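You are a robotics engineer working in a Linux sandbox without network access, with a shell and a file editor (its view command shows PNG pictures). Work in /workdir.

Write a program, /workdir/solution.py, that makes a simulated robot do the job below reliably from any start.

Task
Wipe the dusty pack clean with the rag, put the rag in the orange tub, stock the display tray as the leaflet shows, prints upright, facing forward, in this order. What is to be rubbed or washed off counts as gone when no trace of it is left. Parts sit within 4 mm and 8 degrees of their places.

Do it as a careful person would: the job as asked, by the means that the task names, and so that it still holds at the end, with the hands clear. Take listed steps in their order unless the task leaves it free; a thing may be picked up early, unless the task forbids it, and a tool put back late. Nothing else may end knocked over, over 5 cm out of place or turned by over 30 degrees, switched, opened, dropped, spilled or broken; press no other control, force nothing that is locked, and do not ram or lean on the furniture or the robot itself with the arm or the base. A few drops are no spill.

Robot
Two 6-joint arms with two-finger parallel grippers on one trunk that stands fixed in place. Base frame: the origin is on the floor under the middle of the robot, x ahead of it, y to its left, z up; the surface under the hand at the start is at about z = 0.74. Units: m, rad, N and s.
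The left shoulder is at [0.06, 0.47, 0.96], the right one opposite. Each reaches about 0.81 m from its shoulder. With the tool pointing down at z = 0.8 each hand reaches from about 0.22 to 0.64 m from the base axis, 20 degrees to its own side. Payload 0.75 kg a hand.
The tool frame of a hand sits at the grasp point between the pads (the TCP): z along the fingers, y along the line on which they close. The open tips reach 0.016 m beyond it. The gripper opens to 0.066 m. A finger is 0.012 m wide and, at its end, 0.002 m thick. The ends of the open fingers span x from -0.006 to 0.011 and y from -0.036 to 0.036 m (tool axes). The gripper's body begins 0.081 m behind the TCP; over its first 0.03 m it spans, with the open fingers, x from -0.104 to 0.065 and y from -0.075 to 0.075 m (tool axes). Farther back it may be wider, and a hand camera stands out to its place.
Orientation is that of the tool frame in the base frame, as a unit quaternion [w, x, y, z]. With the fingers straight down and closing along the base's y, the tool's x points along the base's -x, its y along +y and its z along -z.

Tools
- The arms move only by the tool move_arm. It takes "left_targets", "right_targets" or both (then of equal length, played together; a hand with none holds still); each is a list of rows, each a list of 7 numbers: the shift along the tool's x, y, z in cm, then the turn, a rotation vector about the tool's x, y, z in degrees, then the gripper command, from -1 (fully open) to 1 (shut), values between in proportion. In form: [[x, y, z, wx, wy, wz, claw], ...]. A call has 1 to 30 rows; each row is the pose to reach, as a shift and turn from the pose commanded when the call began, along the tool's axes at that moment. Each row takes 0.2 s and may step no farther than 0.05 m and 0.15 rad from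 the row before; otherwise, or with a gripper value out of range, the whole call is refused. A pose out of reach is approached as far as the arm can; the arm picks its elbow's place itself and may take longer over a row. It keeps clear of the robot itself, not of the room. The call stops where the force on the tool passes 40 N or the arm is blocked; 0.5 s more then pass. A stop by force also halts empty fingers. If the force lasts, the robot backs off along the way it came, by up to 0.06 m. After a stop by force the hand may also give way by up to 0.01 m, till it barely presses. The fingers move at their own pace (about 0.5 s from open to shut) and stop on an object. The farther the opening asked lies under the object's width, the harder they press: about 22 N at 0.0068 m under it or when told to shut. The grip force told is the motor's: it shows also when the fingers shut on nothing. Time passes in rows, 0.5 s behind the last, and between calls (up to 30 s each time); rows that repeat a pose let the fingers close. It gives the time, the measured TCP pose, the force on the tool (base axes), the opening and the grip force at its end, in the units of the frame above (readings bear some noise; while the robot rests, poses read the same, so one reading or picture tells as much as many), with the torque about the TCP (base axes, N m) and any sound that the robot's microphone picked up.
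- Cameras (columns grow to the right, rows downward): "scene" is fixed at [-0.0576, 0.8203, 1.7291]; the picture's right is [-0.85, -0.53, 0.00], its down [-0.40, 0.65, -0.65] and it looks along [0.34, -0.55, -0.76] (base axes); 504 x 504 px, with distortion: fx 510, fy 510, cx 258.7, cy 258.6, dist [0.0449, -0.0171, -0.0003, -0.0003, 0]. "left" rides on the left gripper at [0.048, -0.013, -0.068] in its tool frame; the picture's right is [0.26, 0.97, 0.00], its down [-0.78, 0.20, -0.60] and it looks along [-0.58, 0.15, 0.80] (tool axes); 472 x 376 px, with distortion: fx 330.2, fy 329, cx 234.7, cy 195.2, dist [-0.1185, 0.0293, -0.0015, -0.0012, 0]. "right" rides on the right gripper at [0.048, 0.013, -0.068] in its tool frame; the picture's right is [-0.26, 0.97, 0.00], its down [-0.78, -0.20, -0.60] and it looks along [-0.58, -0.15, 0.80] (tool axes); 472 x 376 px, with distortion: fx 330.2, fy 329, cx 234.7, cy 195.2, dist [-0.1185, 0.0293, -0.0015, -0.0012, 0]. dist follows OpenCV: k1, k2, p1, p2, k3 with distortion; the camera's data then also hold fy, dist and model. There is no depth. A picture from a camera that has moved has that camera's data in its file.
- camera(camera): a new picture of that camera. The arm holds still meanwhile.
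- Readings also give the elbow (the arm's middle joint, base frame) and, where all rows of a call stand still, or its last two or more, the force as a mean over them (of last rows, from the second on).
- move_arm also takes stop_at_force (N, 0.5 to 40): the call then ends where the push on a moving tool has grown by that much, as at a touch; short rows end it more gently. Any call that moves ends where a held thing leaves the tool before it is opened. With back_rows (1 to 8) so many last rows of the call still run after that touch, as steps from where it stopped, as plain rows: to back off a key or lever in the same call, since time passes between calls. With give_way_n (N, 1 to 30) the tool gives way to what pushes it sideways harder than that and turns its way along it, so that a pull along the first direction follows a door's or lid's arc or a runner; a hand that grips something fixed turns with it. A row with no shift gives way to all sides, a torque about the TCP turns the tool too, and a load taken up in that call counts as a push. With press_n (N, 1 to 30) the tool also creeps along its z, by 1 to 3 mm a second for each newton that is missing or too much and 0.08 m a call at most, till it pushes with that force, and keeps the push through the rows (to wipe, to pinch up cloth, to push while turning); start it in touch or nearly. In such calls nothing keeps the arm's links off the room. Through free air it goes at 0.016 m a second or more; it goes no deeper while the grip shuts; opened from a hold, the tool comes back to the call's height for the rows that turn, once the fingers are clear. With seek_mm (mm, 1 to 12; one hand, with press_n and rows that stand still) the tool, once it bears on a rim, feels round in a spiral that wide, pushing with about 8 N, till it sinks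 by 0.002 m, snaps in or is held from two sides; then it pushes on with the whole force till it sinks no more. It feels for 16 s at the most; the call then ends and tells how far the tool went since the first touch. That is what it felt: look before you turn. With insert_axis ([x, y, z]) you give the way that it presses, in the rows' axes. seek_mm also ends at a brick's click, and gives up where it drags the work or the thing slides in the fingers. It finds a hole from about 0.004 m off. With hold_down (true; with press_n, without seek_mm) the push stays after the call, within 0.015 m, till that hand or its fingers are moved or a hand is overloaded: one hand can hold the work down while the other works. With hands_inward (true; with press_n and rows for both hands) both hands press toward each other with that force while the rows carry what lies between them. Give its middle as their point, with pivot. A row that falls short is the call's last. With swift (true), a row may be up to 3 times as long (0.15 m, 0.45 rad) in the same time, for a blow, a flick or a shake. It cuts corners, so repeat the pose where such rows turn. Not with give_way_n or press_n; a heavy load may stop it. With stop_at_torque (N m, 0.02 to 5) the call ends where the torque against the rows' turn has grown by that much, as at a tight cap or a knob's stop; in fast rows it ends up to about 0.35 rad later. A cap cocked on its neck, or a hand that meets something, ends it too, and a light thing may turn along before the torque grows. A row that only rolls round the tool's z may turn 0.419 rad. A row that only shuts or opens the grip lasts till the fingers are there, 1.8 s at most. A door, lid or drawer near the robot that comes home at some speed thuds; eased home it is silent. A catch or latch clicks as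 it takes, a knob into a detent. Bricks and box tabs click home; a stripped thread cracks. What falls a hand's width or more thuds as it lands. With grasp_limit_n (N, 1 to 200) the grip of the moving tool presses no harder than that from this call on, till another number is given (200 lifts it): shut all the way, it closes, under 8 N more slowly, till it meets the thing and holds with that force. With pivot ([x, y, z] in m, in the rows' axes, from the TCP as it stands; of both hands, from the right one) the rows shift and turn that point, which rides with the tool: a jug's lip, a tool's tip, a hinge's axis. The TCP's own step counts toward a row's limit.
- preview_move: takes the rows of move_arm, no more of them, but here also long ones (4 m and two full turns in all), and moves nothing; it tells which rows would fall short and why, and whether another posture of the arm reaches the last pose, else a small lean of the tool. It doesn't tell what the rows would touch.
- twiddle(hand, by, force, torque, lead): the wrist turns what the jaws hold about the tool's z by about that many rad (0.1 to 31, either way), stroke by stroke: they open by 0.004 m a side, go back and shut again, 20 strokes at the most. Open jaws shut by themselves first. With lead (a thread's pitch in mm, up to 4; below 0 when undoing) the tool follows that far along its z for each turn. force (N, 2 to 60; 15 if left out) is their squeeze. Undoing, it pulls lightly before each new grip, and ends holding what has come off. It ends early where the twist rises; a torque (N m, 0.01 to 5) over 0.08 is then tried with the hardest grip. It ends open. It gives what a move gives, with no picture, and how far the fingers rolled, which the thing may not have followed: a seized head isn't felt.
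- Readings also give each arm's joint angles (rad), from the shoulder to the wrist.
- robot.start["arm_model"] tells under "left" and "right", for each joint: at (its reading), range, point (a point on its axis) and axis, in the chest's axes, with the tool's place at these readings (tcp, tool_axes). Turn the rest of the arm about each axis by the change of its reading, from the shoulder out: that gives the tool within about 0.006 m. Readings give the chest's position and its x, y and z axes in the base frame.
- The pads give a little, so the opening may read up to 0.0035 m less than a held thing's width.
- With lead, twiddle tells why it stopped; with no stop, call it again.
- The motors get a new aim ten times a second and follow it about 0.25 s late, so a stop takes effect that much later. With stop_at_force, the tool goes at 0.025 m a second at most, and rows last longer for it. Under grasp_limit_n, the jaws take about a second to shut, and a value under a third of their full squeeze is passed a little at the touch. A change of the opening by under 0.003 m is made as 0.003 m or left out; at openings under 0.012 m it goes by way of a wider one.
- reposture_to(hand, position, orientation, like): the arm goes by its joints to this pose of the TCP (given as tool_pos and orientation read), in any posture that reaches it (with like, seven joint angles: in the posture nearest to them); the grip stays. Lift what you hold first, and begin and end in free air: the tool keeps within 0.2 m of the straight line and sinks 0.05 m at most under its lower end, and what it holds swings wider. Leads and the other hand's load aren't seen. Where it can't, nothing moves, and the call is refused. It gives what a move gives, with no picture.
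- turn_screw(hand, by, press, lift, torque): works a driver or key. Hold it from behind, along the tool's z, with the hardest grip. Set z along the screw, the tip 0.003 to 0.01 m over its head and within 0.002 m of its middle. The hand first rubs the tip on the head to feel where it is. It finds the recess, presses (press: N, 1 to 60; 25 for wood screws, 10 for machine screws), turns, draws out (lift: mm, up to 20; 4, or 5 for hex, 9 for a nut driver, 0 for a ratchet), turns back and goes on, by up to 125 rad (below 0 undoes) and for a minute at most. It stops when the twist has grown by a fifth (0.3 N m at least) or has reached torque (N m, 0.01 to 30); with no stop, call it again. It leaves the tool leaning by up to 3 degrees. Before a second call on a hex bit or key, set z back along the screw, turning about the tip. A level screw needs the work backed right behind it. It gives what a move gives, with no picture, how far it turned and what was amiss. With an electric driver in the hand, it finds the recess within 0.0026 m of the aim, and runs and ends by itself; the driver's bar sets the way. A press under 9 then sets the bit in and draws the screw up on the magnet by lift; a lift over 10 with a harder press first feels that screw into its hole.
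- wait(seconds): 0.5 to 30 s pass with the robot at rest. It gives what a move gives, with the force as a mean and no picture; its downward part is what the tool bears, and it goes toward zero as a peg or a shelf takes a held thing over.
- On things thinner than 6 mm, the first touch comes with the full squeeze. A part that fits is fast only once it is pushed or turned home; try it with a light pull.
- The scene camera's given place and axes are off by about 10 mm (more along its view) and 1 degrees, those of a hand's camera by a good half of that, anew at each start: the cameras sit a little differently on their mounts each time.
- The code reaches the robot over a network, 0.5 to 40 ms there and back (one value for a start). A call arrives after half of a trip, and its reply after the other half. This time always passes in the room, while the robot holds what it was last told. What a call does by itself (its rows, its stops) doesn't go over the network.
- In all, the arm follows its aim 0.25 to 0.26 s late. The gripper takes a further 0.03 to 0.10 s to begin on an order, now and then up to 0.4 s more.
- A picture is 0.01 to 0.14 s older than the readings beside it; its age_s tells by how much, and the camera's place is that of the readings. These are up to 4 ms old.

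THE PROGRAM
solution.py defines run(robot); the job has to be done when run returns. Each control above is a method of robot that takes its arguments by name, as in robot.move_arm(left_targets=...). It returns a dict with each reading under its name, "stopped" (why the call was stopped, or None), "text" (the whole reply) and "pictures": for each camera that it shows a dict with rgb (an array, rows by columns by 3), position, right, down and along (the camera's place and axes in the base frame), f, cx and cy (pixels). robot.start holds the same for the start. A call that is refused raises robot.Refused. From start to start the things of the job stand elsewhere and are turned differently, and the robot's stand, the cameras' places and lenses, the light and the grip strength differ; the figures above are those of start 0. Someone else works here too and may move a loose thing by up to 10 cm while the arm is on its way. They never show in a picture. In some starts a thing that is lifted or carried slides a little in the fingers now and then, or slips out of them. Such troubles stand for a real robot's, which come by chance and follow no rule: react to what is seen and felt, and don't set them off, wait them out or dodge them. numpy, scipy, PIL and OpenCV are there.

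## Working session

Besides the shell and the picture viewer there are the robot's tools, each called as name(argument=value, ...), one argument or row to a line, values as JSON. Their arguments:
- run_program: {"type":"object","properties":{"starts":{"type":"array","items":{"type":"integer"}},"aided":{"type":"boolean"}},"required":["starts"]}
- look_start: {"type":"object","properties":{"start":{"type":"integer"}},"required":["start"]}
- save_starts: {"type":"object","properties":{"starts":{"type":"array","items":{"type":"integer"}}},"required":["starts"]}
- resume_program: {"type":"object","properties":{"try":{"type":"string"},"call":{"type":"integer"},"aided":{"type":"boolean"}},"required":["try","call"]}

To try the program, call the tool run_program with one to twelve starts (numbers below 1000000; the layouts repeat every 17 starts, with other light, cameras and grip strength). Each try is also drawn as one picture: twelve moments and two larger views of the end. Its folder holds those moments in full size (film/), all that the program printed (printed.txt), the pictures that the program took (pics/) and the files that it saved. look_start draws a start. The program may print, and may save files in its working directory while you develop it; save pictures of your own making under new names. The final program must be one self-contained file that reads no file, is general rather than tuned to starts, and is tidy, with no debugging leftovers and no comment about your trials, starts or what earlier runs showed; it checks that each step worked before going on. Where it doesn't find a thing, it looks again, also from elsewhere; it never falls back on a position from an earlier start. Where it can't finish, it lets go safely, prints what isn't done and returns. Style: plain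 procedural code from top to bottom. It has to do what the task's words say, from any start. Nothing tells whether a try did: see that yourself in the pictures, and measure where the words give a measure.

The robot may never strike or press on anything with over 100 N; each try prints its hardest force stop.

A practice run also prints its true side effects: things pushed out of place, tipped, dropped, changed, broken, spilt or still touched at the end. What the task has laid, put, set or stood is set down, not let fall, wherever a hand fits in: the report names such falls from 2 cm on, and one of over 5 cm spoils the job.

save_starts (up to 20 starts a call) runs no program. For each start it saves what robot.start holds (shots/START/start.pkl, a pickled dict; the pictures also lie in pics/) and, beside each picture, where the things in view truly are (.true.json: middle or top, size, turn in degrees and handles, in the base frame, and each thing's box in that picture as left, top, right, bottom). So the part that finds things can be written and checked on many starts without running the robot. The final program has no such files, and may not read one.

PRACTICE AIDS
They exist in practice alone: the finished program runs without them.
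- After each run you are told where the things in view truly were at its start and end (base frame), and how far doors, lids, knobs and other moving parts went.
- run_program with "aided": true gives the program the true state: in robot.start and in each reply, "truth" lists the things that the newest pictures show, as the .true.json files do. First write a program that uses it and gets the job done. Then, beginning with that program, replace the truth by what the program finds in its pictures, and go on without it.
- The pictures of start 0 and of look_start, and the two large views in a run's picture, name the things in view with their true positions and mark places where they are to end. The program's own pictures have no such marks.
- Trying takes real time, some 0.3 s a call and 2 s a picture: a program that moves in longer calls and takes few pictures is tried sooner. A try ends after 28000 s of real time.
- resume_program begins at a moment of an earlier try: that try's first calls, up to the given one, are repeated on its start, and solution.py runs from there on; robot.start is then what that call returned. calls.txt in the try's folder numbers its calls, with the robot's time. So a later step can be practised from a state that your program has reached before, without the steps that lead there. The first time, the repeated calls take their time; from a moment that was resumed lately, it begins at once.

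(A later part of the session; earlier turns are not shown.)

```bash
cd /workdir; python3 -c "
import json,glob
for i in range(17):
    T={}
    for c in ['scene','left','right']:
        for t in json.load(open(f'shots/{i}/pics/000_{c}.true.json'))['things']:
            T[(t['name'],tuple(t.get('centre',t.get('top',[]))))]=t
    print('---',i)
    for k,t in sorted(T.items()):
        if k[0] in ('dusty pack','display tray','purple rack','blue rack','rag','orange tub','ticket block') or 'centre' not in t:
            print('  ',*[t[a] if a in ('name','centre','yaw') else (a,t[a]) for a in t if a not in ('box','tilt','foot_top_z') and (a!='size' or i<2)])
    P=[(k[1],k[0].split()[1][:2]) for k in T if 'pack' in k[0]]
    P.sort(key=lambda p:p[0][1]); print('   ',[p[1] for p in sorted(P[:4])],[p[1] for p in sorted(P[4:])])
" | cut -c1-200
```

```text
--- 0
   blue rack [0.49, -0.313, 0.767] ('size', [0.096, 0.171, 0.055]) -105.0
   display tray [0.436, -0.083, 0.767] ('size', [0.243, 0.234, 0.055]) -83.0
   dusty pack [0.465, 0.126, 0.804] ('size', [0.086, 0.124, 0.019]) -88.0
   purple rack [0.475, -0.573, 0.767] ('size', [0.096, 0.171, 0.055]) -155.0
   ticket block [0.294, -0.371, 0.757] ('size', [0.24, 0.06, 0.035]) -104.0
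    ['pa', 'sa', 'sa', 'sw'] ['sa', 'sw', 'sw', 'sa']
--- 1
   blue rack [0.466, -0.318, 0.767] ('size', [0.096, 0.171, 0.055]) 86.0
   display tray [0.422, -0.094, 0.767] ('size', [0.243, 0.234, 0.055]) -86.0
   dusty pack [0.472, 0.136, 0.804] ('size', [0.086, 0.124, 0.019]) -82.0
   purple rack [0.423, -0.511, 0.767] ('size', [0.096, 0.171, 0.055]) 107.0
   rag [0.282, 0.112, 0.752] ('corners', [[0.368, 0.166, 0.747], [0.238, 0.169, 0.743], [0.225, 0.022, 0.743], [0.253, 0.022, 0.748]]) ('top_z', 0.772) ('own_corners', [[0.368, 0.166, 0.747], [0.309, 
   tub ('top', [0.303, 0.267, 0.744]) ('size', [0.154, 0.154]) -93.0
    ['pa', 'sa', 'sa', 'sw'] ['sa', 'sw', 'sw', 'sa']
--- 2
   blue rack [0.485, -0.248, 0.767] -87.0
   display tray [0.444, -0.036, 0.767] -98.0
   dusty pack [0.456, 0.17, 0.804] -91.0
   purple rack [0.551, -0.495, 0.767] -155.0
   rag [0.282, 0.162, 0.752] ('corners', [[0.368, 0.216, 0.747], [0.238, 0.219, 0.743], [0.225, 0.072, 0.743], [0.253, 0.072, 0.748]]) ('top_z', 0.772) ('own_corners', [[0.368, 0.216, 0.747], [0.309, 
   tub ('top', [0.306, 0.318, 0.744]) -86.0
    ['pa', 'sa', 'sa', 'sw'] ['sa', 'sw', 'sw', 'sa']
--- 3
   blue rack [0.463, -0.368, 0.767] 134.0
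   display tray [0.428, -0.122, 0.767] -90.0
   dusty pack [0.474, 0.066, 0.804] -89.0
   purple rack [0.589, -0.563, 0.767] 102.0
   rag [0.282, 0.062, 0.752] ('corners', [[0.368, 0.116, 0.747], [0.238, 0.119, 0.743], [0.225, -0.028, 0.743], [0.253, -0.028, 0.748]]) ('top_z', 0.772) ('own_corners', [[0.368, 0.116, 0.747], [0.309
   tub ('top', [0.321, 0.222, 0.744]) -91.0
    ['pa', 'sa', 'sa', 'sw'] ['sa', 'sw', 'sw', 'sa']
--- 4
   blue rack [0.566, -0.33, 0.767] -178.0
   display tray [0.467, -0.101, 0.767] -90.0
   dusty pack [0.505, 0.11, 0.804] -96.0
   purple rack [0.534, -0.556, 0.767] -108.0
   rag [0.332, 0.112, 0.752] ('corners', [[0.418, 0.166, 0.747], [0.288, 0.169, 0.743], [0.275, 0.022, 0.743], [0.303, 0.022, 0.748]]) ('top_z', 0.772) ('own_corners', [[0.418, 0.166, 0.747], [0.359, 
   tub ('top', [0.359, 0.285, 0.744]) -87.0
    ['pa', 'sa', 'sa', 'sw'] ['sa', 'sw', 'sw', 'sa']
--- 5
   blue rack [0.604, -0.222, 0.767] -98.0
   display tray [0.517, 0.011, 0.767] -82.0
   dusty pack [0.551, 0.223, 0.804] -90.0
   purple rack [0.593, -0.416, 0.767] 168.0
   rag [0.382, 0.212, 0.752] ('corners', [[0.468, 0.266, 0.747], [0.338, 0.269, 0.743], [0.325, 0.122, 0.743], [0.353, 0.122, 0.748]]) ('top_z', 0.772) ('own_corners', [[0.468, 0.266, 0.747], [0.409, 
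   tub ('top', [0.402, 0.399, 0.744]) -99.0
    ['pa', 'sa', 'sa', 'sw'] ['sa', 'sw', 'sw', 'sa']
--- 6
   blue rack [0.454, -0.274, 0.767] -95.0
   display tray [0.458, -0.075, 0.767] -91.0
   dusty pack [0.46, 0.172, 0.804] -91.0
   purple rack [0.459, -0.452, 0.767] 105.0
   rag [0.282, 0.162, 0.752] ('corners', [[0.368, 0.216, 0.747], [0.238, 0.219, 0.743], [0.225, 0.072, 0.743], [0.253, 0.072, 0.748]]) ('top_z', 0.772) ('own_corners', [[0.368, 0.216, 0.747], [0.309, 
   tub ('top', [0.309, 0.357, 0.744]) -99.0
    ['pa', 'sa', 'sa', 'sw'] ['sa', 'sw', 'sw', 'sa']
--- 7
   blue rack [0.553, -0.356, 0.767] -100.0
   display tray [0.47, -0.111, 0.767] -90.0
   dusty pack [0.562, 0.153, 0.804] -96.0
   purple rack [0.628, -0.508, 0.767] -103.0
   rag [0.382, 0.112, 0.752] ('corners', [[0.468, 0.166, 0.747], [0.338, 0.169, 0.743], [0.325, 0.022, 0.743], [0.353, 0.022, 0.748]]) ('top_z', 0.772) ('own_corners', [[0.468, 0.166, 0.747], [0.409, 
   tub ('top', [0.409, 0.274, 0.744]) -90.0
    ['pa', 'sa', 'sa', 'sw'] ['sa', 'sw', 'sw', 'sa']
--- 8
   blue rack [0.555, -0.351, 0.767] -87.0
   display tray [0.503, -0.098, 0.767] -98.0
   dusty pack [0.52, 0.105, 0.804] -86.0
   purple rack [0.566, -0.537, 0.767] -49.0
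   rag [0.332, 0.112, 0.752] ('corners', [[0.418, 0.166, 0.747], [0.288, 0.169, 0.743], [0.275, 0.022, 0.743], [0.303, 0.022, 0.748]]) ('top_z', 0.772) ('own_corners', [[0.418, 0.166, 0.747], [0.359, 
   tub ('top', [0.354, 0.311, 0.744]) -100.0
    ['pa', 'sa', 'sa', 'sw'] ['sa', 'sw', 'sw', 'sa']
--- 9
   blue rack [0.467, -0.422, 0.767] 84.0
   display tray [0.359, -0.154, 0.767] -179.0
   dusty pack [0.469, 0.073, 0.804] -90.0
   purple rack [0.476, -0.597, 0.767] 52.0
   rag [0.282, 0.062, 0.752] ('corners', [[0.368, 0.116, 0.747], [0.238, 0.119, 0.743], [0.225, -0.028, 0.743], [0.253, -0.028, 0.748]]) ('top_z', 0.772) ('own_corners', [[0.368, 0.116, 0.747], [0.309
   tub ('top', [0.295, 0.272, 0.744]) -95.0
    ['pa', 'sa', 'sa', 'sw'] ['sa', 'sw', 'sw', 'sa']
--- 10
   blue rack [0.435, -0.399, 0.767] -91.0
   display tray [0.462, -0.147, 0.767] -96.0
   dusty pack [0.468, 0.065, 0.804] -83.0
   purple rack [0.595, -0.592, 0.767] 110.0
   rag [0.282, 0.062, 0.752] ('corners', [[0.368, 0.116, 0.747], [0.238, 0.119, 0.743], [0.225, -0.028, 0.743], [0.253, -0.028, 0.748]]) ('top_z', 0.772) ('own_corners', [[0.368, 0.116, 0.747], [0.309
    ['pa', 'sa', 'sa', 'sw'] ['sa', 'sw', 'sw', 'sa']
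--- 11
   blue rack [0.659, -0.233, 0.767] -102.0
   display tray [0.56, -0.012, 0.767] -90.0
   dusty pack [0.565, 0.222, 0.804] -85.0
   orange tub [0.414, 0.431, 0.76] -93.0
   purple rack [0.637, -0.413, 0.767] -27.0
   rag [0.382, 0.212, 0.752] ('corners', [[0.468, 0.266, 0.747], [0.338, 0.269, 0.743], [0.325, 0.122, 0.743], [0.353, 0.122, 0.748]]) ('top_z', 0.772) ('own_corners', [[0.468, 0.266, 0.747], [0.409, 
   tub ('top', [0.414, 0.431, 0.744]) -93.0
    ['pa', 'sa', 'sa', 'sw'] ['sa', 'sw', 'sw', 'sa']
--- 12
   blue rack [0.471, -0.287, 0.767] -91.0
   display tray [0.464, -0.086, 0.767] -86.0
   dusty pack [0.455, 0.156, 0.804] -93.0
   purple rack [0.525, -0.451, 0.767] -15.0
   rag [0.282, 0.112, 0.752] ('corners', [[0.368, 0.166, 0.747], [0.238, 0.169, 0.743], [0.225, 0.022, 0.743], [0.253, 0.022, 0.748]]) ('top_z', 0.772) ('own_corners', [[0.368, 0.166, 0.747], [0.309, 
   tub ('top', [0.303, 0.316, 0.744]) -97.0
    ['pa', 'sa', 'sa', 'sw'] ['sa', 'sw', 'sw', 'sa']
--- 13
   blue rack [0.55, -0.295, 0.767] -95.0
   display tray [0.439, -0.092, 0.767] -90.0
   dusty pack [0.514, 0.148, 0.804] -93.0
   purple rack [0.606, -0.473, 0.767] 118.0
   rag [0.332, 0.112, 0.752] ('corners', [[0.418, 0.166, 0.747], [0.288, 0.169, 0.743], [0.275, 0.022, 0.743], [0.303, 0.022, 0.748]]) ('top_z', 0.772) ('own_corners', [[0.418, 0.166, 0.747], [0.359, 
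    ['pa', 'sa', 'sa', 'sw'] ['sa', 'sw', 'sw', 'sa']
--- 14
   blue rack [0.484, -0.273, 0.767] -77.0
   display tray [0.439, -0.058, 0.767] -93.0
   dusty pack [0.471, 0.153, 0.804] -86.0
   purple rack [0.467, -0.484, 0.767] -179.0
   rag [0.282, 0.162, 0.752] ('corners', [[0.368, 0.216, 0.747], [0.238, 0.219, 0.743], [0.225, 0.072, 0.743], [0.253, 0.072, 0.748]]) ('top_z', 0.772) ('own_corners', [[0.368, 0.216, 0.747], [0.309, 
   tub ('top', [0.308, 0.328, 0.744]) -94.0
    ['pa', 'sa', 'sa', 'sw'] ['sa', 'sw', 'sw', 'sa']
--- 15
   blue rack [0.572, -0.37, 0.767] -90.0
   display tray [0.56, -0.18, 0.767] -91.0
   dusty pack [0.559, 0.105, 0.804] -91.0
   purple rack [0.68, -0.495, 0.767] 95.0
   rag [0.382, 0.062, 0.752] ('corners', [[0.468, 0.116, 0.747], [0.338, 0.119, 0.743], [0.325, -0.028, 0.743], [0.353, -0.028, 0.748]]) ('top_z', 0.772) ('own_corners', [[0.468, 0.116, 0.747], [0.409
   tub ('top', [0.407, 0.267, 0.744]) -86.0
    ['pa', 'sa', 'sa', 'sw'] ['sa', 'sw', 'sw', 'sa']
--- 16
   blue rack [0.597, -0.204, 0.767] -76.0
   display tray [0.522, 0.0, 0.767] -90.0
   dusty pack [0.571, 0.188, 0.804] -86.0
   purple rack [0.698, -0.391, 0.767] 166.0
   rag [0.382, 0.212, 0.752] ('corners', [[0.468, 0.266, 0.747], [0.338, 0.269, 0.743], [0.325, 0.122, 0.743], [0.353, 0.122, 0.748]]) ('top_z', 0.772) ('own_corners', [[0.468, 0.266, 0.747], [0.409, 
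   tub ('top', [0.398, 0.392, 0.744]) -86.0
    ['pa', 'sa', 'sa', 'sw'] ['sa', 'sw', 'sw', 'sa']
```

View /workdir/runs/002_start1/pics/000_scene.png

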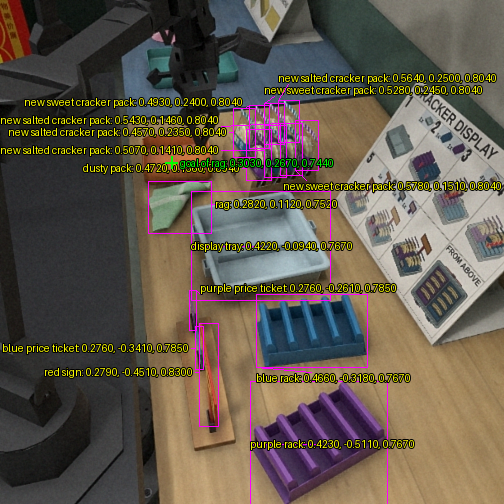

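```bash
cd /workdir; cat > solution.py <<'EOF'
import numpy as np, time, pickle, os
from scipy.spatial.transform import Rotation as Rot

def q2R(q): return Rot.from_quat([q[1],q[2],q[3],q[0]]).as_matrix()
def R2q(R):
    q=Rot.from_matrix(R).as_quat(); return [float(q[3]),float(q[0]),float(q[1]),float(q[2])]
DOWN=np.diag([-1.,1,-1])
def rv(*v): return Rot.from_rotvec(np.radians(v)).as_matrix()
CAM={'left':(np.array([0.048,-0.013,-0.068]),np.array([[0.26,0.97,0],[-0.78,0.20,-0.60],[-0.58,0.15,0.80]]).T),
     'right':(np.array([0.048,0.013,-0.068]),np.array([[-0.26,0.97,0],[-0.78,-0.20,-0.60],[-0.58,-0.15,0.80]]).T)}
def run(robot):
    print(os.getcwd(), os.listdir('.'), os.cpu_count(), [m for m in dir(robot) if m[0]!='_'])
    s=robot.start
    cmd={h:[np.array(s[h+'_tool_pos']),DOWN.copy()] for h in ('left','right')}
    def go(h,p,R,g=-1):
        p0,R0=cmd[h]
        d=R0.T@(np.array(p)-p0); w=Rot.from_matrix(R0.T@R).as_rotvec()
        n=int(max(np.linalg.norm(d)/0.04,np.linalg.norm(w)/0.14,1))+1
        rows=[[*(d*100*k/n),*np.degrees(w*k/n),g] for k in range(1,n+1)]+[[*(d*100),*np.degrees(w),g]]*2
        rows=[[float(x) for x in r] for r in rows]
        t=time.time()
        r=robot.move_arm(**{h+'_targets':rows})
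        cmd[h]=[np.array(p),R]
        print('go',h,np.round(p,4),'err',np.round((np.array(r[h+'_tool_pos'])-p)*1000,1),np.round(np.degrees(Rot.from_matrix(q2R(r[h+'_orientation'])@R.T).as_rotvec()),2),r['stopped'],r['t'],round(time.time()-t,2),list(r.get('pictures',{})))
        return r
    def look(h,target,dist,R):
        c,A=CAM[h]
        p=np.array(target)-dist*(R@A[:,2])-R@c
        r=go(h,p,R)
        t=time.time()
        q=robot.camera(camera=h)
        print('cam',round(time.time()-t,2),q.keys())
        return r,q
    r,q=look('right',[0.42,-0.094,0.76],0.33,DOWN)
    print(r['text']); print(q['text'])
    look('right',[0.42,-0.094,0.76],0.24,rv(0,25,0)@DOWN)
    look('right',[0.71,-0.2,0.85],0.25,rv(0,0,15)@rv(0,-15,0)@DOWN)
    look('right',[0.71,-0.2,0.85],0.16,rv(0,0,15)@rv(0,-15,0)@DOWN)
    look('right',[0.74,-0.2,0.93],0.18,rv(0,0,15)@rv(0,-15,0)@DOWN)
    look('right',[0.74,-0.05,0.93],0.18,rv(0,0,15)@rv(0,-15,0)@DOWN)
    look('right',[0.70,-0.05,0.84],0.18,rv(0,0,15)@rv(0,-15,0)@DOWN)
    look('right',[0.466,-0.318,0.77],0.22,DOWN)
    look('right',[0.466,-0.318,0.77],0.22,rv(0,0,60)@DOWN)
    go('right',[0.4,-0.35,1.05],rv(0,0,60)@DOWN)
    look('right',[0.276,-0.3,0.79],0.26,rv(0,0,110)@DOWN)
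    look('left',[0.5,0.19,0.82],0.26,DOWN)
    look('left',[0.47,0.136,0.82],0.2,rv(0,-10,0)@DOWN)
    look('left',[0.29,0.12,0.75],0.25,rv(0,20,0)@DOWN)
    robot.camera(camera='scene')
    print(robot.preview_move(left_targets=[[-60,0,0,0,0,0,-1]]))
EOF
```

```text
(no output)
```

run_program(
  starts=[1],
  aided=true,
)

```text
start 1: the program ran to its end; ended at 25 s after 29 calls; force stops 0; side effects: ct block is still touched; ct sign is still touched; picture: runs/003_start1/film.png
truly, at the start (base frame, m): rag middle [0.282, 0.112, 0.752], its own corners [[0.368, 0.166, 0.747], [0.309, 0.109, 0.743], [0.225, 0.022, 0.743], [0.238, 0.169, 0.743]], 50% lying open; dusty pack middle [0.472, 0.136, 0.804], turned -82.0 degrees; tub top [0.303, 0.267, 0.744], turned -93.0 degrees; display tray middle [0.422, -0.094, 0.767], turned -86.0 degrees; purple rack middle [0.423, -0.511, 0.767], turned 107.0 degrees; new sweet cracker pack middle [0.493, 0.24, 0.804], turned -82.0 degrees; new sweet cracker pack middle [0.528, 0.245, 0.804], turned -82.0 degrees; new sweet cracker pack middle [0.578, 0.151, 0.804], turned -82.0 degrees; purple price ticket middle [0.276, -0.261, 0.785], turned -90.0 degrees; blue rack middle [0.466, -0.318, 0.767], turned 86.0 degrees; new salted cracker pack middle [0.457, 0.235, 0.804], turned -82.0 degrees; new salted cracker pack middle [0.507, 0.141, 0.804], turned -82.0 degrees; new salted cracker pack middle [0.543, 0.146, 0.804], turned -82.0 degrees; new salted cracker pack middle [0.564, 0.25, 0.804], turned -82.0 degrees; blue price ticket middle [0.276, -0.341, 0.785], turned -90.0 degrees; red sign middle [0.279, -0.451, 0.83], turned -90.0 degrees
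truly, at the end (base frame, m): rag middle [0.282, 0.112, 0.752], its own corners [[0.368, 0.166, 0.747], [0.309, 0.109, 0.743], [0.225, 0.022, 0.743], [0.238, 0.169, 0.743]], 50% lying open; dusty pack middle [0.472, 0.136, 0.804], turned -82.0 degrees; tub top [0.303, 0.267, 0.744], turned -93.0 degrees; display tray middle [0.414, -0.098, 0.767], turned -91.0 degrees; purple rack middle [0.434, -0.542, 0.767], turned 121.0 degrees; new sweet cracker pack middle [0.493, 0.24, 0.804], turned -82.0 degrees; new sweet cracker pack middle [0.528, 0.245, 0.804], turned -82.0 degrees; new sweet cracker pack middle [0.578, 0.151, 0.804], turned -82.0 degrees; purple price ticket middle [0.178, -0.25, 0.785], turned -90.0 degrees; blue rack middle [0.286, -0.464, 0.767], turned 16.0 degrees; new salted cracker pack middle [0.457, 0.235, 0.804], turned -82.0 degrees; new salted cracker pack middle [0.507, 0.141, 0.804], turned -82.0 degrees; new salted cracker pack middle [0.543, 0.146, 0.804], turned -82.0 degrees; new salted cracker pack middle [0.564, 0.25, 0.804], turned -82.0 degrees; blue price ticket middle [0.178, -0.33, 0.785], turned -90.0 degrees; red sign middle [0.176, -0.44, 0.83], turned -90.0 degrees
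': 'rag', 'centre': [0.282, 0.112, 0.752], 'corners': [[0.368, 0.166, 0.747], [0.238, 0.169, 0.743], [0.225, 0.022, 0.743], [0.253, 0.022, 0.748]], 'top_z': 0.772, 'own_corners': [[0.368, 0.166, 0.747], [0.309, 0.109, 0.743], [0.225, 0.022, 0.743], [0.238, 0.169, 0.743]], 'lies_open': 0.5}, {'name': 'dusty pack', 'centre': [0.472, 0.136, 0.804], 'size': [0.086, 0.124, 0.019], 'yaw': -82.0, 'tilt': 75, 'foot_top_z': [0.742, 0.867]}, {'name': 'tub', 'top': [0.303, 0.267, 0.744], 'size': [0.154, 0.154], 'yaw': -93.0}, {'name': 'display tray', 'centre': [0.414, -0.098, 0.767], 'size': [0.243, 0.234, 0.055], 'yaw': -91.0, 'tilt': 0, 'foot_top_z': [0.74, 0.795]}, {'name': 'purple rack', 'centre': [0.434, -0.542, 0.767], 'size': [0.096, 0.171, 0.055], 'yaw': 121.0, 'tilt': 0, 'foot_top_z': [0.74, 0.795]}, {'name': 'new sweet cracker pack', 'centre': [0.493, 0.24, 0.804], 'size': [0.086, 0.124, 0.019], 'yaw': -82.0, 'tilt': 75, 'foot_top_z': [0.742, 0.867]}, {'name': 'new sweet cracker pack', 'centre': [0.528, 0.245, 0.804], 'size': [0.086, 0.124, 0.019], 'yaw': -82.0, 'tilt': 75, 'foot_top_z': [0.742, 0.867]}, {'name': 'new sweet cracker pack', 'centre': [0.578, 0.151, 0.804], 'size': [0.086, 0.124, 0.019], 'yaw': -82.0, 'tilt': 75, 'foot_top_z': [0.742, 0.867]}, {'name': 'purple price ticket', 'centre': [0.178, -0.25, 0.785], 'size': [0.056, 0.003, 0.06], 'yaw': -90.0, 'tilt': 1, 'foot_top_z': [0.755, 0.815]}, {'name': 'blue rack', 'centre': [0.286, -0.464, 0.767], 'size': [0.096, 0.171, 0.055], 'yaw': 16.0, 'tilt': 0, 'foot_top_z': [0.74, 0.795]}, {'name': 'new salted cracker pack', 'centre': [0.457, 0.235, 0.804], 'size': [0.086, 0.124, 0.019], 'yaw': -82.0, 'tilt': 75, 'foot_top_z': [0.742, 0.867]}, {'name': 'new salted cracker pack', 'centre': [0.507, 0.141, 0.804], 'size':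 [0.086, 0.124, 0.019], 'yaw': -82.0, 'tilt': 75, 'foot_top_z': [0.742, 0.867]}, {'name': 'new salted cracker pack', 'centre': [0.543, 0.146, 0.804], 'size': [0.086, 0.124, 0.019], 'yaw': -82.0, 'tilt': 75, 'foot_top_z': [0.742, 0.867]}, {'name': 'new salted cracker pack', 'centre': [0.564, 0.25, 0.804], 'size': [0.086, 0.124, 0.019], 'yaw': -82.0, 'tilt': 75, 'foot_top_z': [0.742, 0.867]}, {'name': 'blue price ticket', 'centre': [0.178, -0.33, 0.785], 'size': [0.056, 0.003, 0.06], 'yaw': -90.0, 'tilt': 1, 'foot_top_z': [0.755, 0.815]}, {'name': 'red sign', 'centre': [0.176, -0.44, 0.83], 'size': [0.13, 0.003, 0.15], 'yaw': -90.0, 'tilt': 3, 'foot_top_z': [0.755, 0.905]}], 'pictures': {}}
```

```bash
cd /workdir; cut -c1-260 runs/003_start1/printed.txt | head -90; ls runs/003_start1 runs/003_start1/pics; head -5 runs/003_start1/calls.txt | cut -c1-300
```

```text
/workdir/runs/003_start1 ['.link', 'solution.py', 'printed.txt', 'pics'] 2 ['Refused', 'start']
go right [ 0.2766 -0.0575  0.956 ] err [ 1.7 -1.1  4.7] [-0.46  0.46  0.46] None 1.8 1.06 []
cam 0.46 dict_keys(['stopped', 'text', 'taken', 'truth', 'pictures'])
t: 1.8
left_tool_pos: [0.3112, 0.1687, 1.0977]
left_orientation: [-0.007, 0.002, 1.0, 0.008]
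left_force: [-0.8, 0.2, 0.3]
left_mean force: [-0.21, -0.31, 0.36]
left_ft_torque: [0.02, -0.01, 0.03]
left_opening: 0.066
left_grip_force: 0.1
left_joint angles: [0.876, 0.14, 0.0, 1.269, 0.002, 1.754, 0.871]
left_elbow: [0.124, 0.3931, 1.249]
right_tool_pos: [0.2783, -0.0586, 0.9607]
right_orientation: [-0.004, -0.004, 1.0, -0.004]
right_force: [0.6, -0.5, 1.0]
right_mean force: [-0.05, 0.5, 0.73]
right_ft_torque: [-0.01, -0.02, 0.04]
right_opening: 0.066
right_grip_force: 0.0
right_joint angles: [1.082, 0.403, 0.0, 1.342, 0.003, 1.408, 1.073]
right_elbow: [0.141, -0.3179, 1.2131]
right joints allow a turn about the tool's z of: [1.92, -4.014]
chest position: [-0.0001, 0.0001, 0.9599]
chest axes: [[1.0, 0.0, 0.0], [0.0, 1.0, 0.0], [0.0, 0.0, 1.0]]
taken
go right [ 0.3897 -0.071   0.9109] err [-1.2 -1.1 -1.3] [-0.94  0.77 -0.03] None 3.5 1.05 []
cam 0.45 dict_keys(['stopped', 'text', 'taken', 'truth', 'pictures'])
go right [ 0.5802 -0.2094  0.9524] err [ -2.5   3.  -15.3] [-0.77  2.15  0.13] None 5.6 1.29 []
cam 0.54 dict_keys(['stopped', 'text', 'taken', 'truth', 'pictures'])
go right [ 0.6504 -0.2046  0.8964] err [-14.1   2.6 -10.7] [-0.94  2.48  0.23] None 7.0 0.87 []
cam 0.49 dict_keys(['stopped', 'text', 'taken', 'truth', 'pictures'])
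go right [ 0.6648 -0.2057  0.9888] err [ -27.4    4.2 -101.1] [-0.77  2.04  0.24] None 7.8 0.45 []
cam 0.42 dict_keys(['stopped', 'text', 'taken', 'truth', 'pictures'])
go right [ 0.6648 -0.0557  0.9888] err [ -26.7 -145.5  -86.1] [-0.27  0.94  0.16] None 8.7 0.59 []
cam 0.41 dict_keys(['stopped', 'text', 'taken', 'truth', 'pictures'])
go right [ 0.6248 -0.0557  0.8988] err [ -33.8 -150.6  -95.3] [-0.8   2.38  0.13] None 10.3 1.0 []
cam 0.39 dict_keys(['stopped', 'text', 'taken', 'truth', 'pictures'])
go right [ 0.3864 -0.298   0.878 ] err [ -16.2 -145.   -78.3] [ 0.34 -1.26 -0.46] None 13.1 2.8 []
cam 0.54 dict_keys(['stopped', 'text', 'taken', 'truth', 'pictures'])
go right [ 0.4089 -0.3769  0.878 ] err [ -29.6 -140.3  -81.5] [0.56 0.86 0.51] None 15.6 3.48 []
cam 0.41 dict_keys(['stopped', 'text', 'taken', 'truth', 'pictures'])
go right [ 0.4  -0.35  1.05] err [ -31.  -145.6  -88.7] [0.66 1.84 0.26] None 17.6 1.94 []
go right [ 0.2867 -0.4055  0.93  ] err [ -24.2 -143.7  -79. ] [0.45 0.24 0.52] None 19.9 2.19 []
cam 0.53 dict_keys(['stopped', 'text', 'taken', 'truth', 'pictures'])
go left [0.3972 0.164  0.96  ] err [-2.5  0.1  3.8] [ 0.46  0.46 -0.11] None 21.8 1.8 []
cam 0.42 dict_keys(['stopped', 'text', 'taken', 'truth', 'pictures'])
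go left [0.3871 0.119  0.8988] err [-1.1  1.5  3.1] [ 0.38  0.48 -0.43] None 23.1 1.21 []
cam 0.5 dict_keys(['stopped', 'text', 'taken', 'truth', 'pictures'])
go left [0.244  0.0955 0.9072] err [-0.9  2.6 -4. ] [1.17 0.51 0.03] None 24.9 1.61 []
cam 0.39 dict_keys(['stopped', 'text', 'taken', 'truth', 'pictures'])
{'stopped': None, 'text': 'left hand would fall short: row 1 (row 1: joint 2 at its end (1 is at the shoulder); short by 0.365 m and 0.0 rad; no clear posture reaches the last pose from here)', 'left hand would fall short': 'row 1 (row 1: joint 2 at its end (1
runs/003_start1:
calls.txt
film
film.png
pics
printed.txt
solution.py

runs/003_start1/pics:
000_left.json
000_left.png
000_right.json
000_right.png
000_scene.json
000_scene.png
002_right.json
002_right.png
004_right.json
004_right.png
007_right.json
007_right.png
009_right.json
009_right.png
011_right.json
011_right.png
013_right.json
013_right.png
015_right.json
015_right.png
018_right.json
018_right.png
020_right.json
020_right.png
024_right.json
024_right.png
026_left.json
026_left.png
028_left.json
028_left.png
030_left.json
030_left.png
031_scene.json
031_scene.png
1 1.8 s move_arm
2 1.8 s camera
3 3.5 s move_arm
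4 3.5 s camera
5 5.6 s move_arm
```

```bash
cd /workdir; cat > mont.py <<'EOF'
import sys,cv2,numpy as np
# usage: mont.py out cols scale rot files...
out,cols,sc,rot=sys.argv[1],int(sys.argv[2]),float(sys.argv[3]),int(sys.argv[4])
ims=[]
for f in sys.argv[5:]:
    im=cv2.imread(f)
    if rot and 'scene' not in f: im=im[::-1,::-1].copy()
    im=cv2.resize(im,None,fx=sc,fy=sc,interpolation=cv2.INTER_CUBIC if sc>=1 else cv2.INTER_AREA)
    cv2.putText(im,f.split('/')[-1][:-4],(3,14),0,0.5,(0,255,255),1)
    ims.append(im)
H=max(i.shape[0] for i in ims);W=max(i.shape[1] for i in ims)
rows=(len(ims)+cols-1)//cols
M=np.zeros((rows*H,cols*W,3),np.uint8)
for k,im in enumerate(ims):
    M[k//cols*H:k//cols*H+im.shape[0],k%cols*W:k%cols*W+im.shape[1]]=im
cv2.imwrite(out,M)
EOF
P=runs/003_start1/pics; python3 mont.py tmp/a.png 2 1.7 1 $P/002_right.png $P/004_right.png $P/007_right.png $P/009_right.png;  python3 mont.py tmp/b.png 2 1.7 1 $P/024_right.png $P/026_left.png $P/028_left.png $P/030_left.png; tail -n 1 runs/003_start1/printed.txt | cut -c1-900
```

```text
{'stopped': None, 'text': 'left hand would fall short: row 1 (row 1: joint 2 at its end (1 is at the shoulder); short by 0.365 m and 0.0 rad; no clear posture reaches the last pose from here)', 'left hand would fall short': 'row 1 (row 1: joint 2 at its end (1 is at the shoulder); short by 0.365 m and 0.0 rad; no clear posture reaches the last pose from here)', 'truth': [{'name': 'rag', 'centre': [0.282, 0.112, 0.752], 'corners': [[0.368, 0.166, 0.747], [0.238, 0.169, 0.743], [0.225, 0.022, 0.743], [0.253, 0.022, 0.748]], 'top_z': 0.772, 'own_corners': [[0.368, 0.166, 0.747], [0.309, 0.109, 0.743], [0.225, 0.022, 0.743], [0.238, 0.169, 0.743]], 'lies_open': 0.5}, {'name': 'dusty pack', 'centre': [0.472, 0.136, 0.804],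 'size': [0.086, 0.124, 0.019], 'yaw': -82.0, 'tilt': 75, 'foot_top_z': [0.742, 0.867]}, {'name': 'tub', 'top': [0.303, 0.267, 0.744], 'size': [0.154, 0.154], 'yaw': -93.0},
```

View /workdir/tmp/a.png

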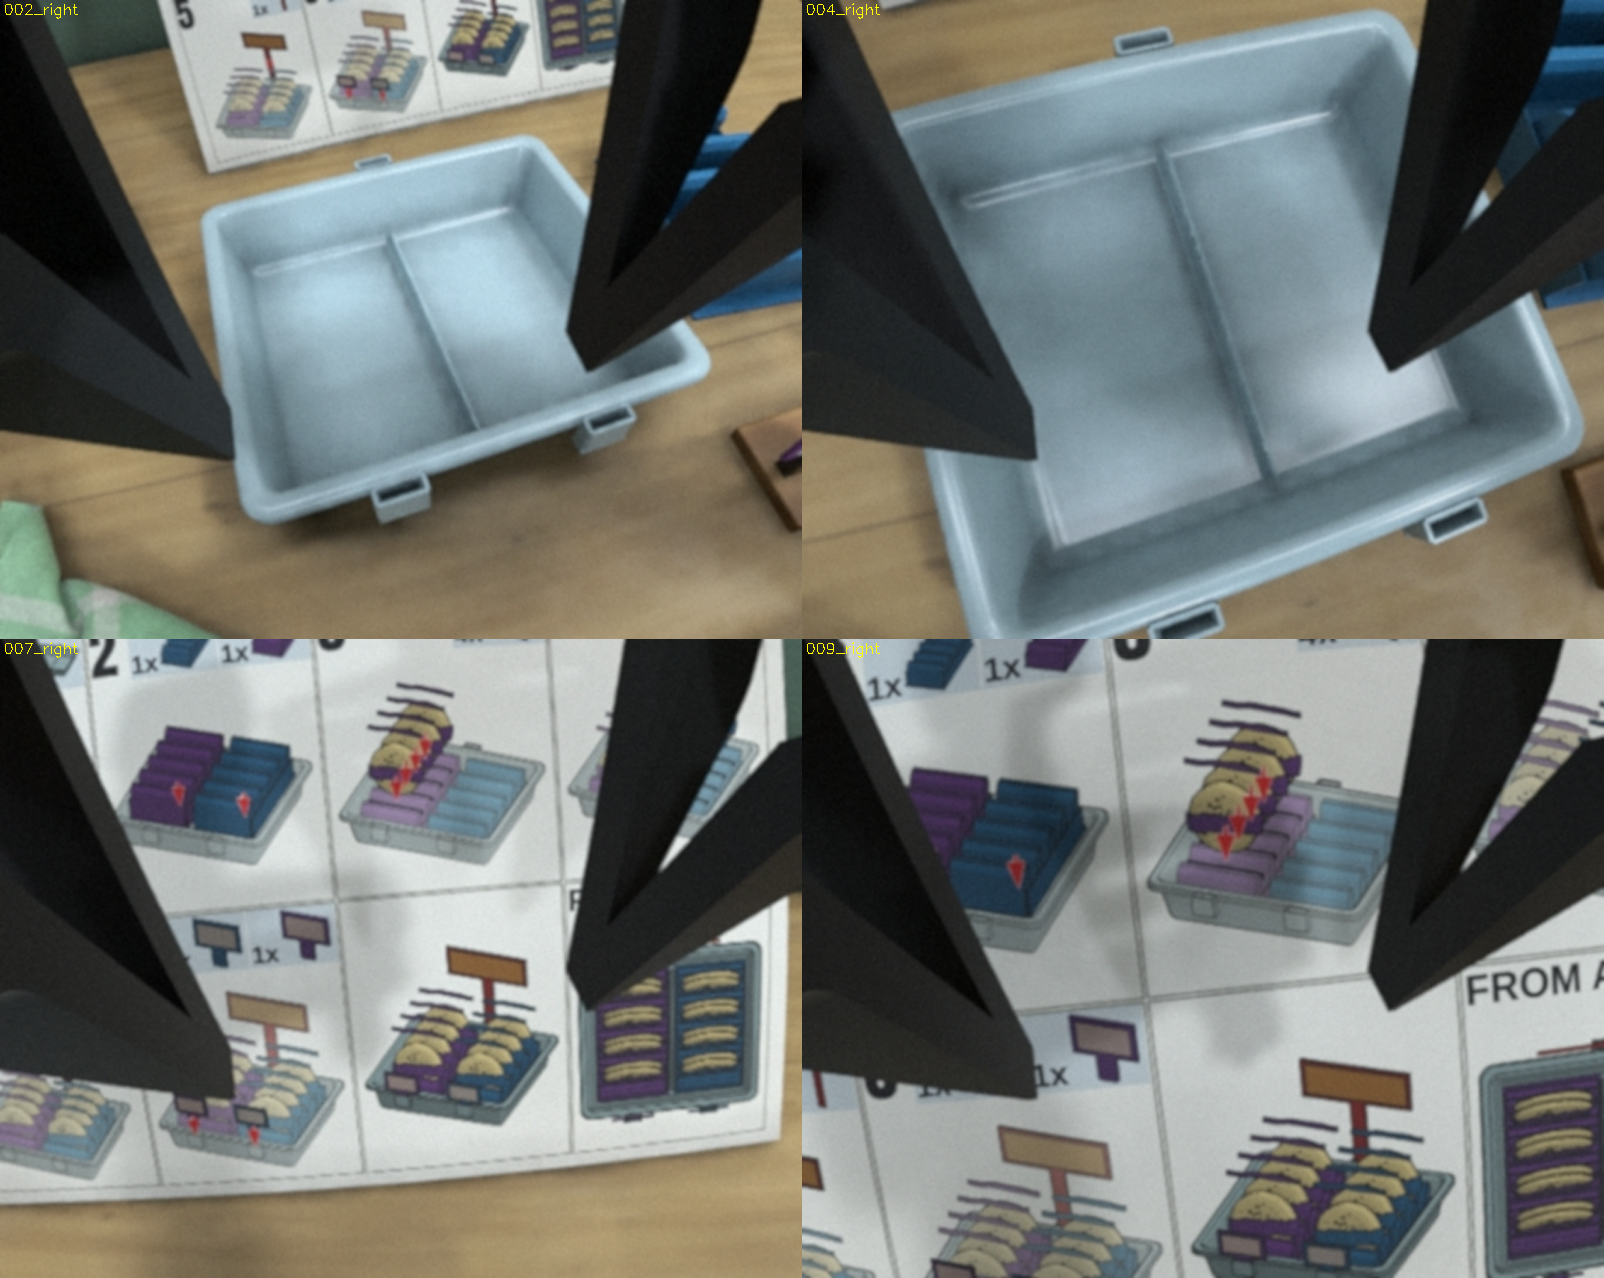

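View /workdir/tmp/b.png

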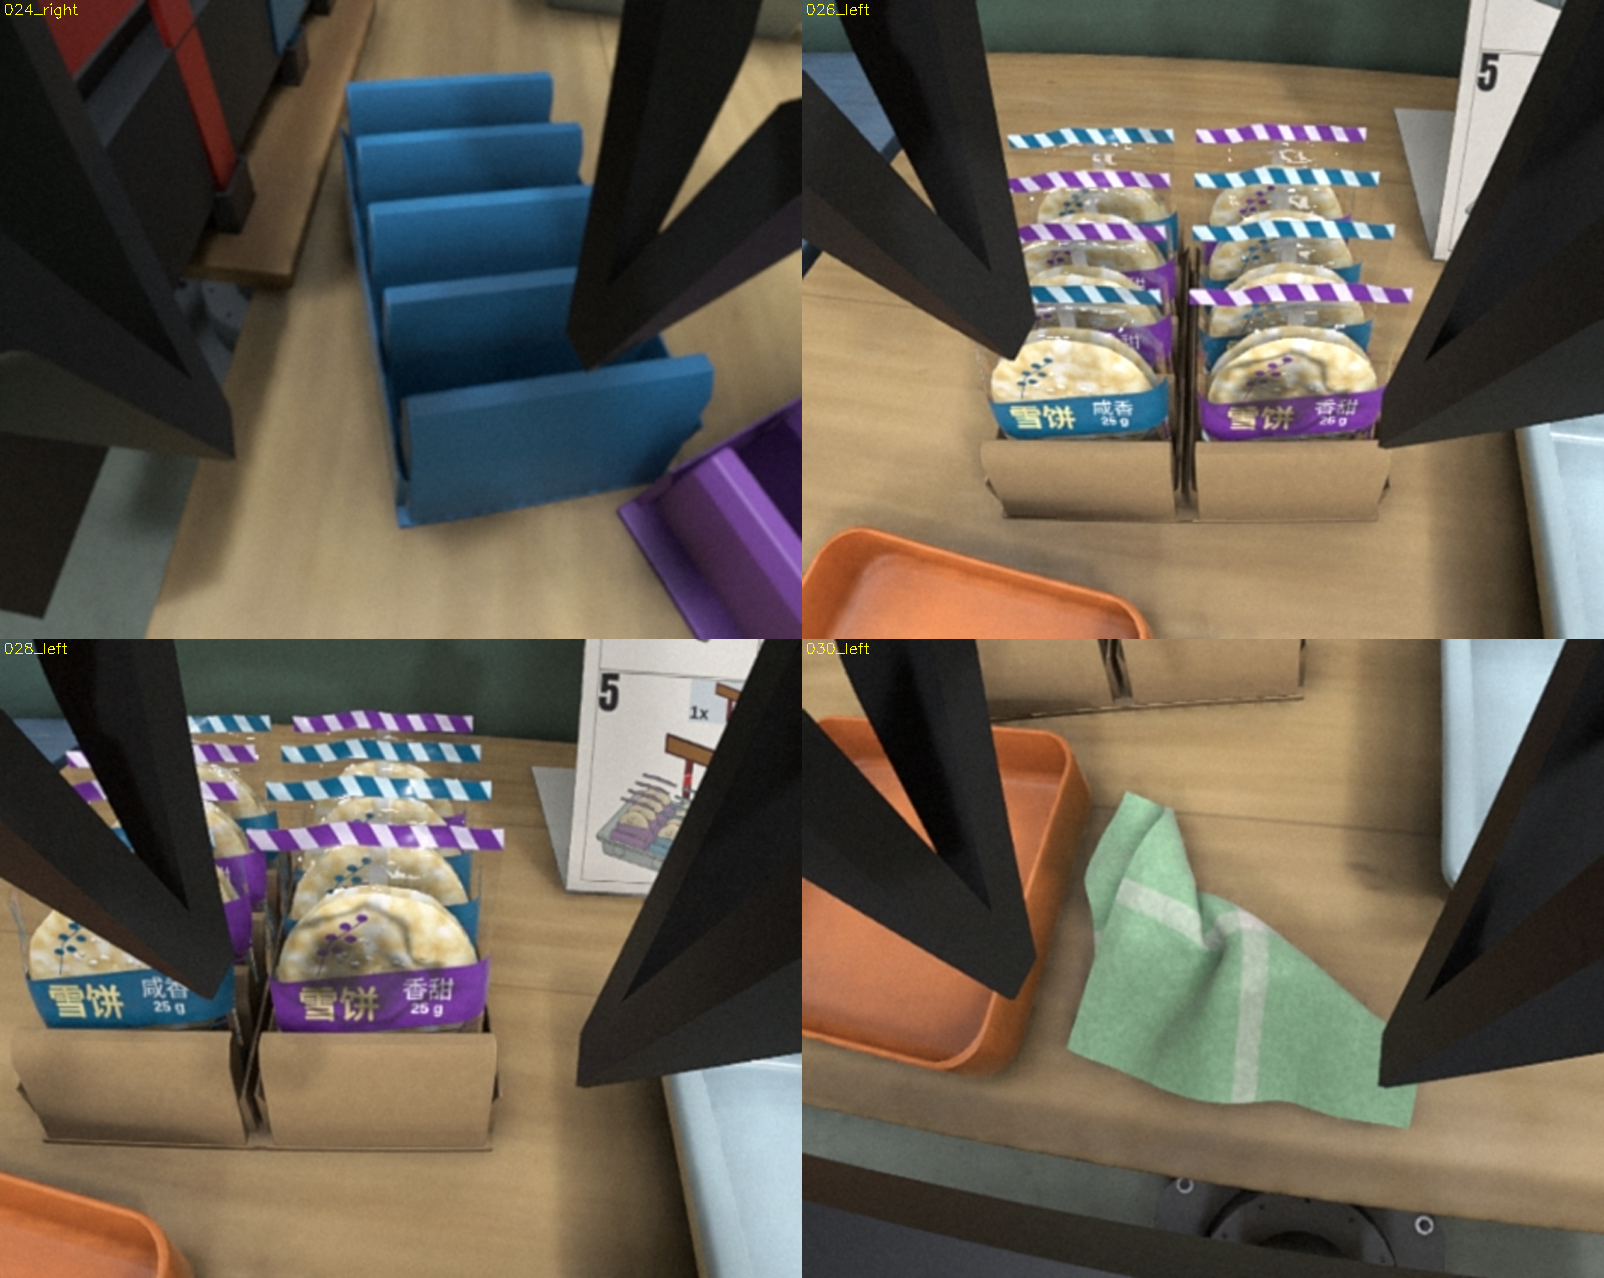

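```bash
cd /workdir; cat > tmp/kin.py <<'EOF'
import pickle,numpy as np
from scipy.spatial.transform import Rotation as Rot
np.set_printoptions(precision=4,suppress=True,linewidth=160)
for i in (0,1,2,5):
  s=pickle.load(open(f'shots/{i}/start.pkl','rb'))
  for h in ('left','right'):
    m=s['arm_model'][h]
    P=np.array(m['point']+[m['tcp']]);A=np.array(m['axis']);T=np.array(m['tool_axes']).T
    for j in range(7):
        if j==2: continue
        R=Rot.from_rotvec(-A[j]*m['at'][j]).as_matrix()
        P[j+1:]=(P[j+1:]-P[j])@R.T+P[j];A[j+1:]=A[j+1:]@R.T;T=R@T
    print(i,h,m['at']);print(P[[0,1,3,4,5,6,7]].ravel());
    if i==0: print(A);print(T)
EOF
python3 tmp/kin.py
python3 - <<'EOF'
import cv2
im=cv2.imread('/workdir/runs/003_start1/pics/028_left.png')[::-1,::-1]
cv2.imwrite('/workdir/tmp/a.png',cv2.resize(im[100:250,130:310],None,fx=6,fy=6,interpolation=cv2.INTER_CUBIC))
EOF
```

```text
0 left [-0.8416, 0.03264, 0.0, 1.49784, -0.00297, 1.63869, -0.83898]
[ 0.06    0.47   -0.0481  0.06    0.47    0.      0.1196  0.47    0.3     0.1196  0.47    0.5     0.1196  0.47    0.6     0.1195  0.4701  0.7047  0.1194
  0.47    0.7997]
[[ 0.      0.     -1.    ]
 [ 0.      1.      0.    ]
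 [ 0.      0.      0.    ]
 [ 0.      1.      0.    ]
 [-0.0001  0.     -1.    ]
 [-0.      1.     -0.    ]
 [-0.0001 -0.     -1.    ]]
[[ 1.      0.0007 -0.0007]
 [-0.0007  1.     -0.    ]
 [ 0.0008 -0.      1.    ]]
0 right [0.90914, 0.30369, 0.0, 1.37131, 0.00122, 1.48824, 0.90251]
[ 0.06   -0.47   -0.048   0.06   -0.47    0.      0.1195 -0.47    0.3     0.1195 -0.47    0.5     0.1195 -0.47    0.6001  0.1195 -0.47    0.7048  0.1195
 -0.47    0.7998]
[[ 0.      0.      1.    ]
 [ 0.0001  1.      0.    ]
 [ 0.      0.      0.    ]
 [ 0.0001  1.     -0.    ]
 [-0.      0.      1.0001]
 [ 0.0001  1.      0.    ]
 [-0.0001  0.      1.    ]]
[[ 1.     -0.0006 -0.0009]
 [ 0.0005  1.      0.    ]
 [ 0.0009  0.0001  1.    ]]
1 left [0.87563, 0.13928, 0.0, 1.26868, 0.0, 1.75493, 0.87109]
[ 0.06    0.47   -0.0481  0.06    0.47    0.      0.1195  0.4699  0.3     0.1195  0.47    0.4999  0.1195  0.47    0.6     0.1195  0.47    0.7047  0.1194
  0.47    0.7998]
1 right [0.89902, 0.26093, 0.0, 1.24826, 0.00332, 1.65248, 0.89326]
[ 0.06   -0.47   -0.048   0.06   -0.47    0.      0.1196 -0.47    0.3     0.1196 -0.47    0.5     0.1196 -0.47    0.6     0.1196 -0.47    0.7047  0.1195
 -0.47    0.7997]
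2 left [0.4763, 0.10367, 0.0, 1.49173, 0.00017, 1.56713, 0.47333]
[ 0.06    0.47   -0.048   0.06    0.47    0.      0.1195  0.47    0.3     0.1195  0.47    0.5     0.1194  0.47    0.6     0.1195  0.47    0.7048  0.1194
  0.47    0.7998]
2 right [0.97424, 0.59917, 0.0, 0.99833, 0.00157, 1.56713, 0.96517]
[ 0.06   -0.47   -0.0481  0.06   -0.47    0.      0.1196 -0.47    0.3     0.1196 -0.47    0.4999  0.1196 -0.47    0.5999  0.1196 -0.47    0.7046  0.1196
 -0.4699  0.7997]
5 left [0.29234, -0.04119, 0.0, 1.77657, 0.0007, 1.42611, 0.2892]
[ 0.06    0.47   -0.048   0.06    0.47    0.      0.1195  0.47    0.3     0.1195  0.47    0.5001  0.1195  0.4699  0.6     0.1195  0.47    0.7048  0.1193
  0.47    0.7997]
5 right [1.10165, 0.57107, 0.0, 0.80966, 0.00122, 1.78373, 1.0924]
[ 0.06   -0.47   -0.0481  0.06   -0.47    0.      0.1195 -0.47    0.3     0.1195 -0.47    0.5     0.1195 -0.47    0.6     0.1196 -0.47    0.7049  0.1195
 -0.47    0.7998]
```

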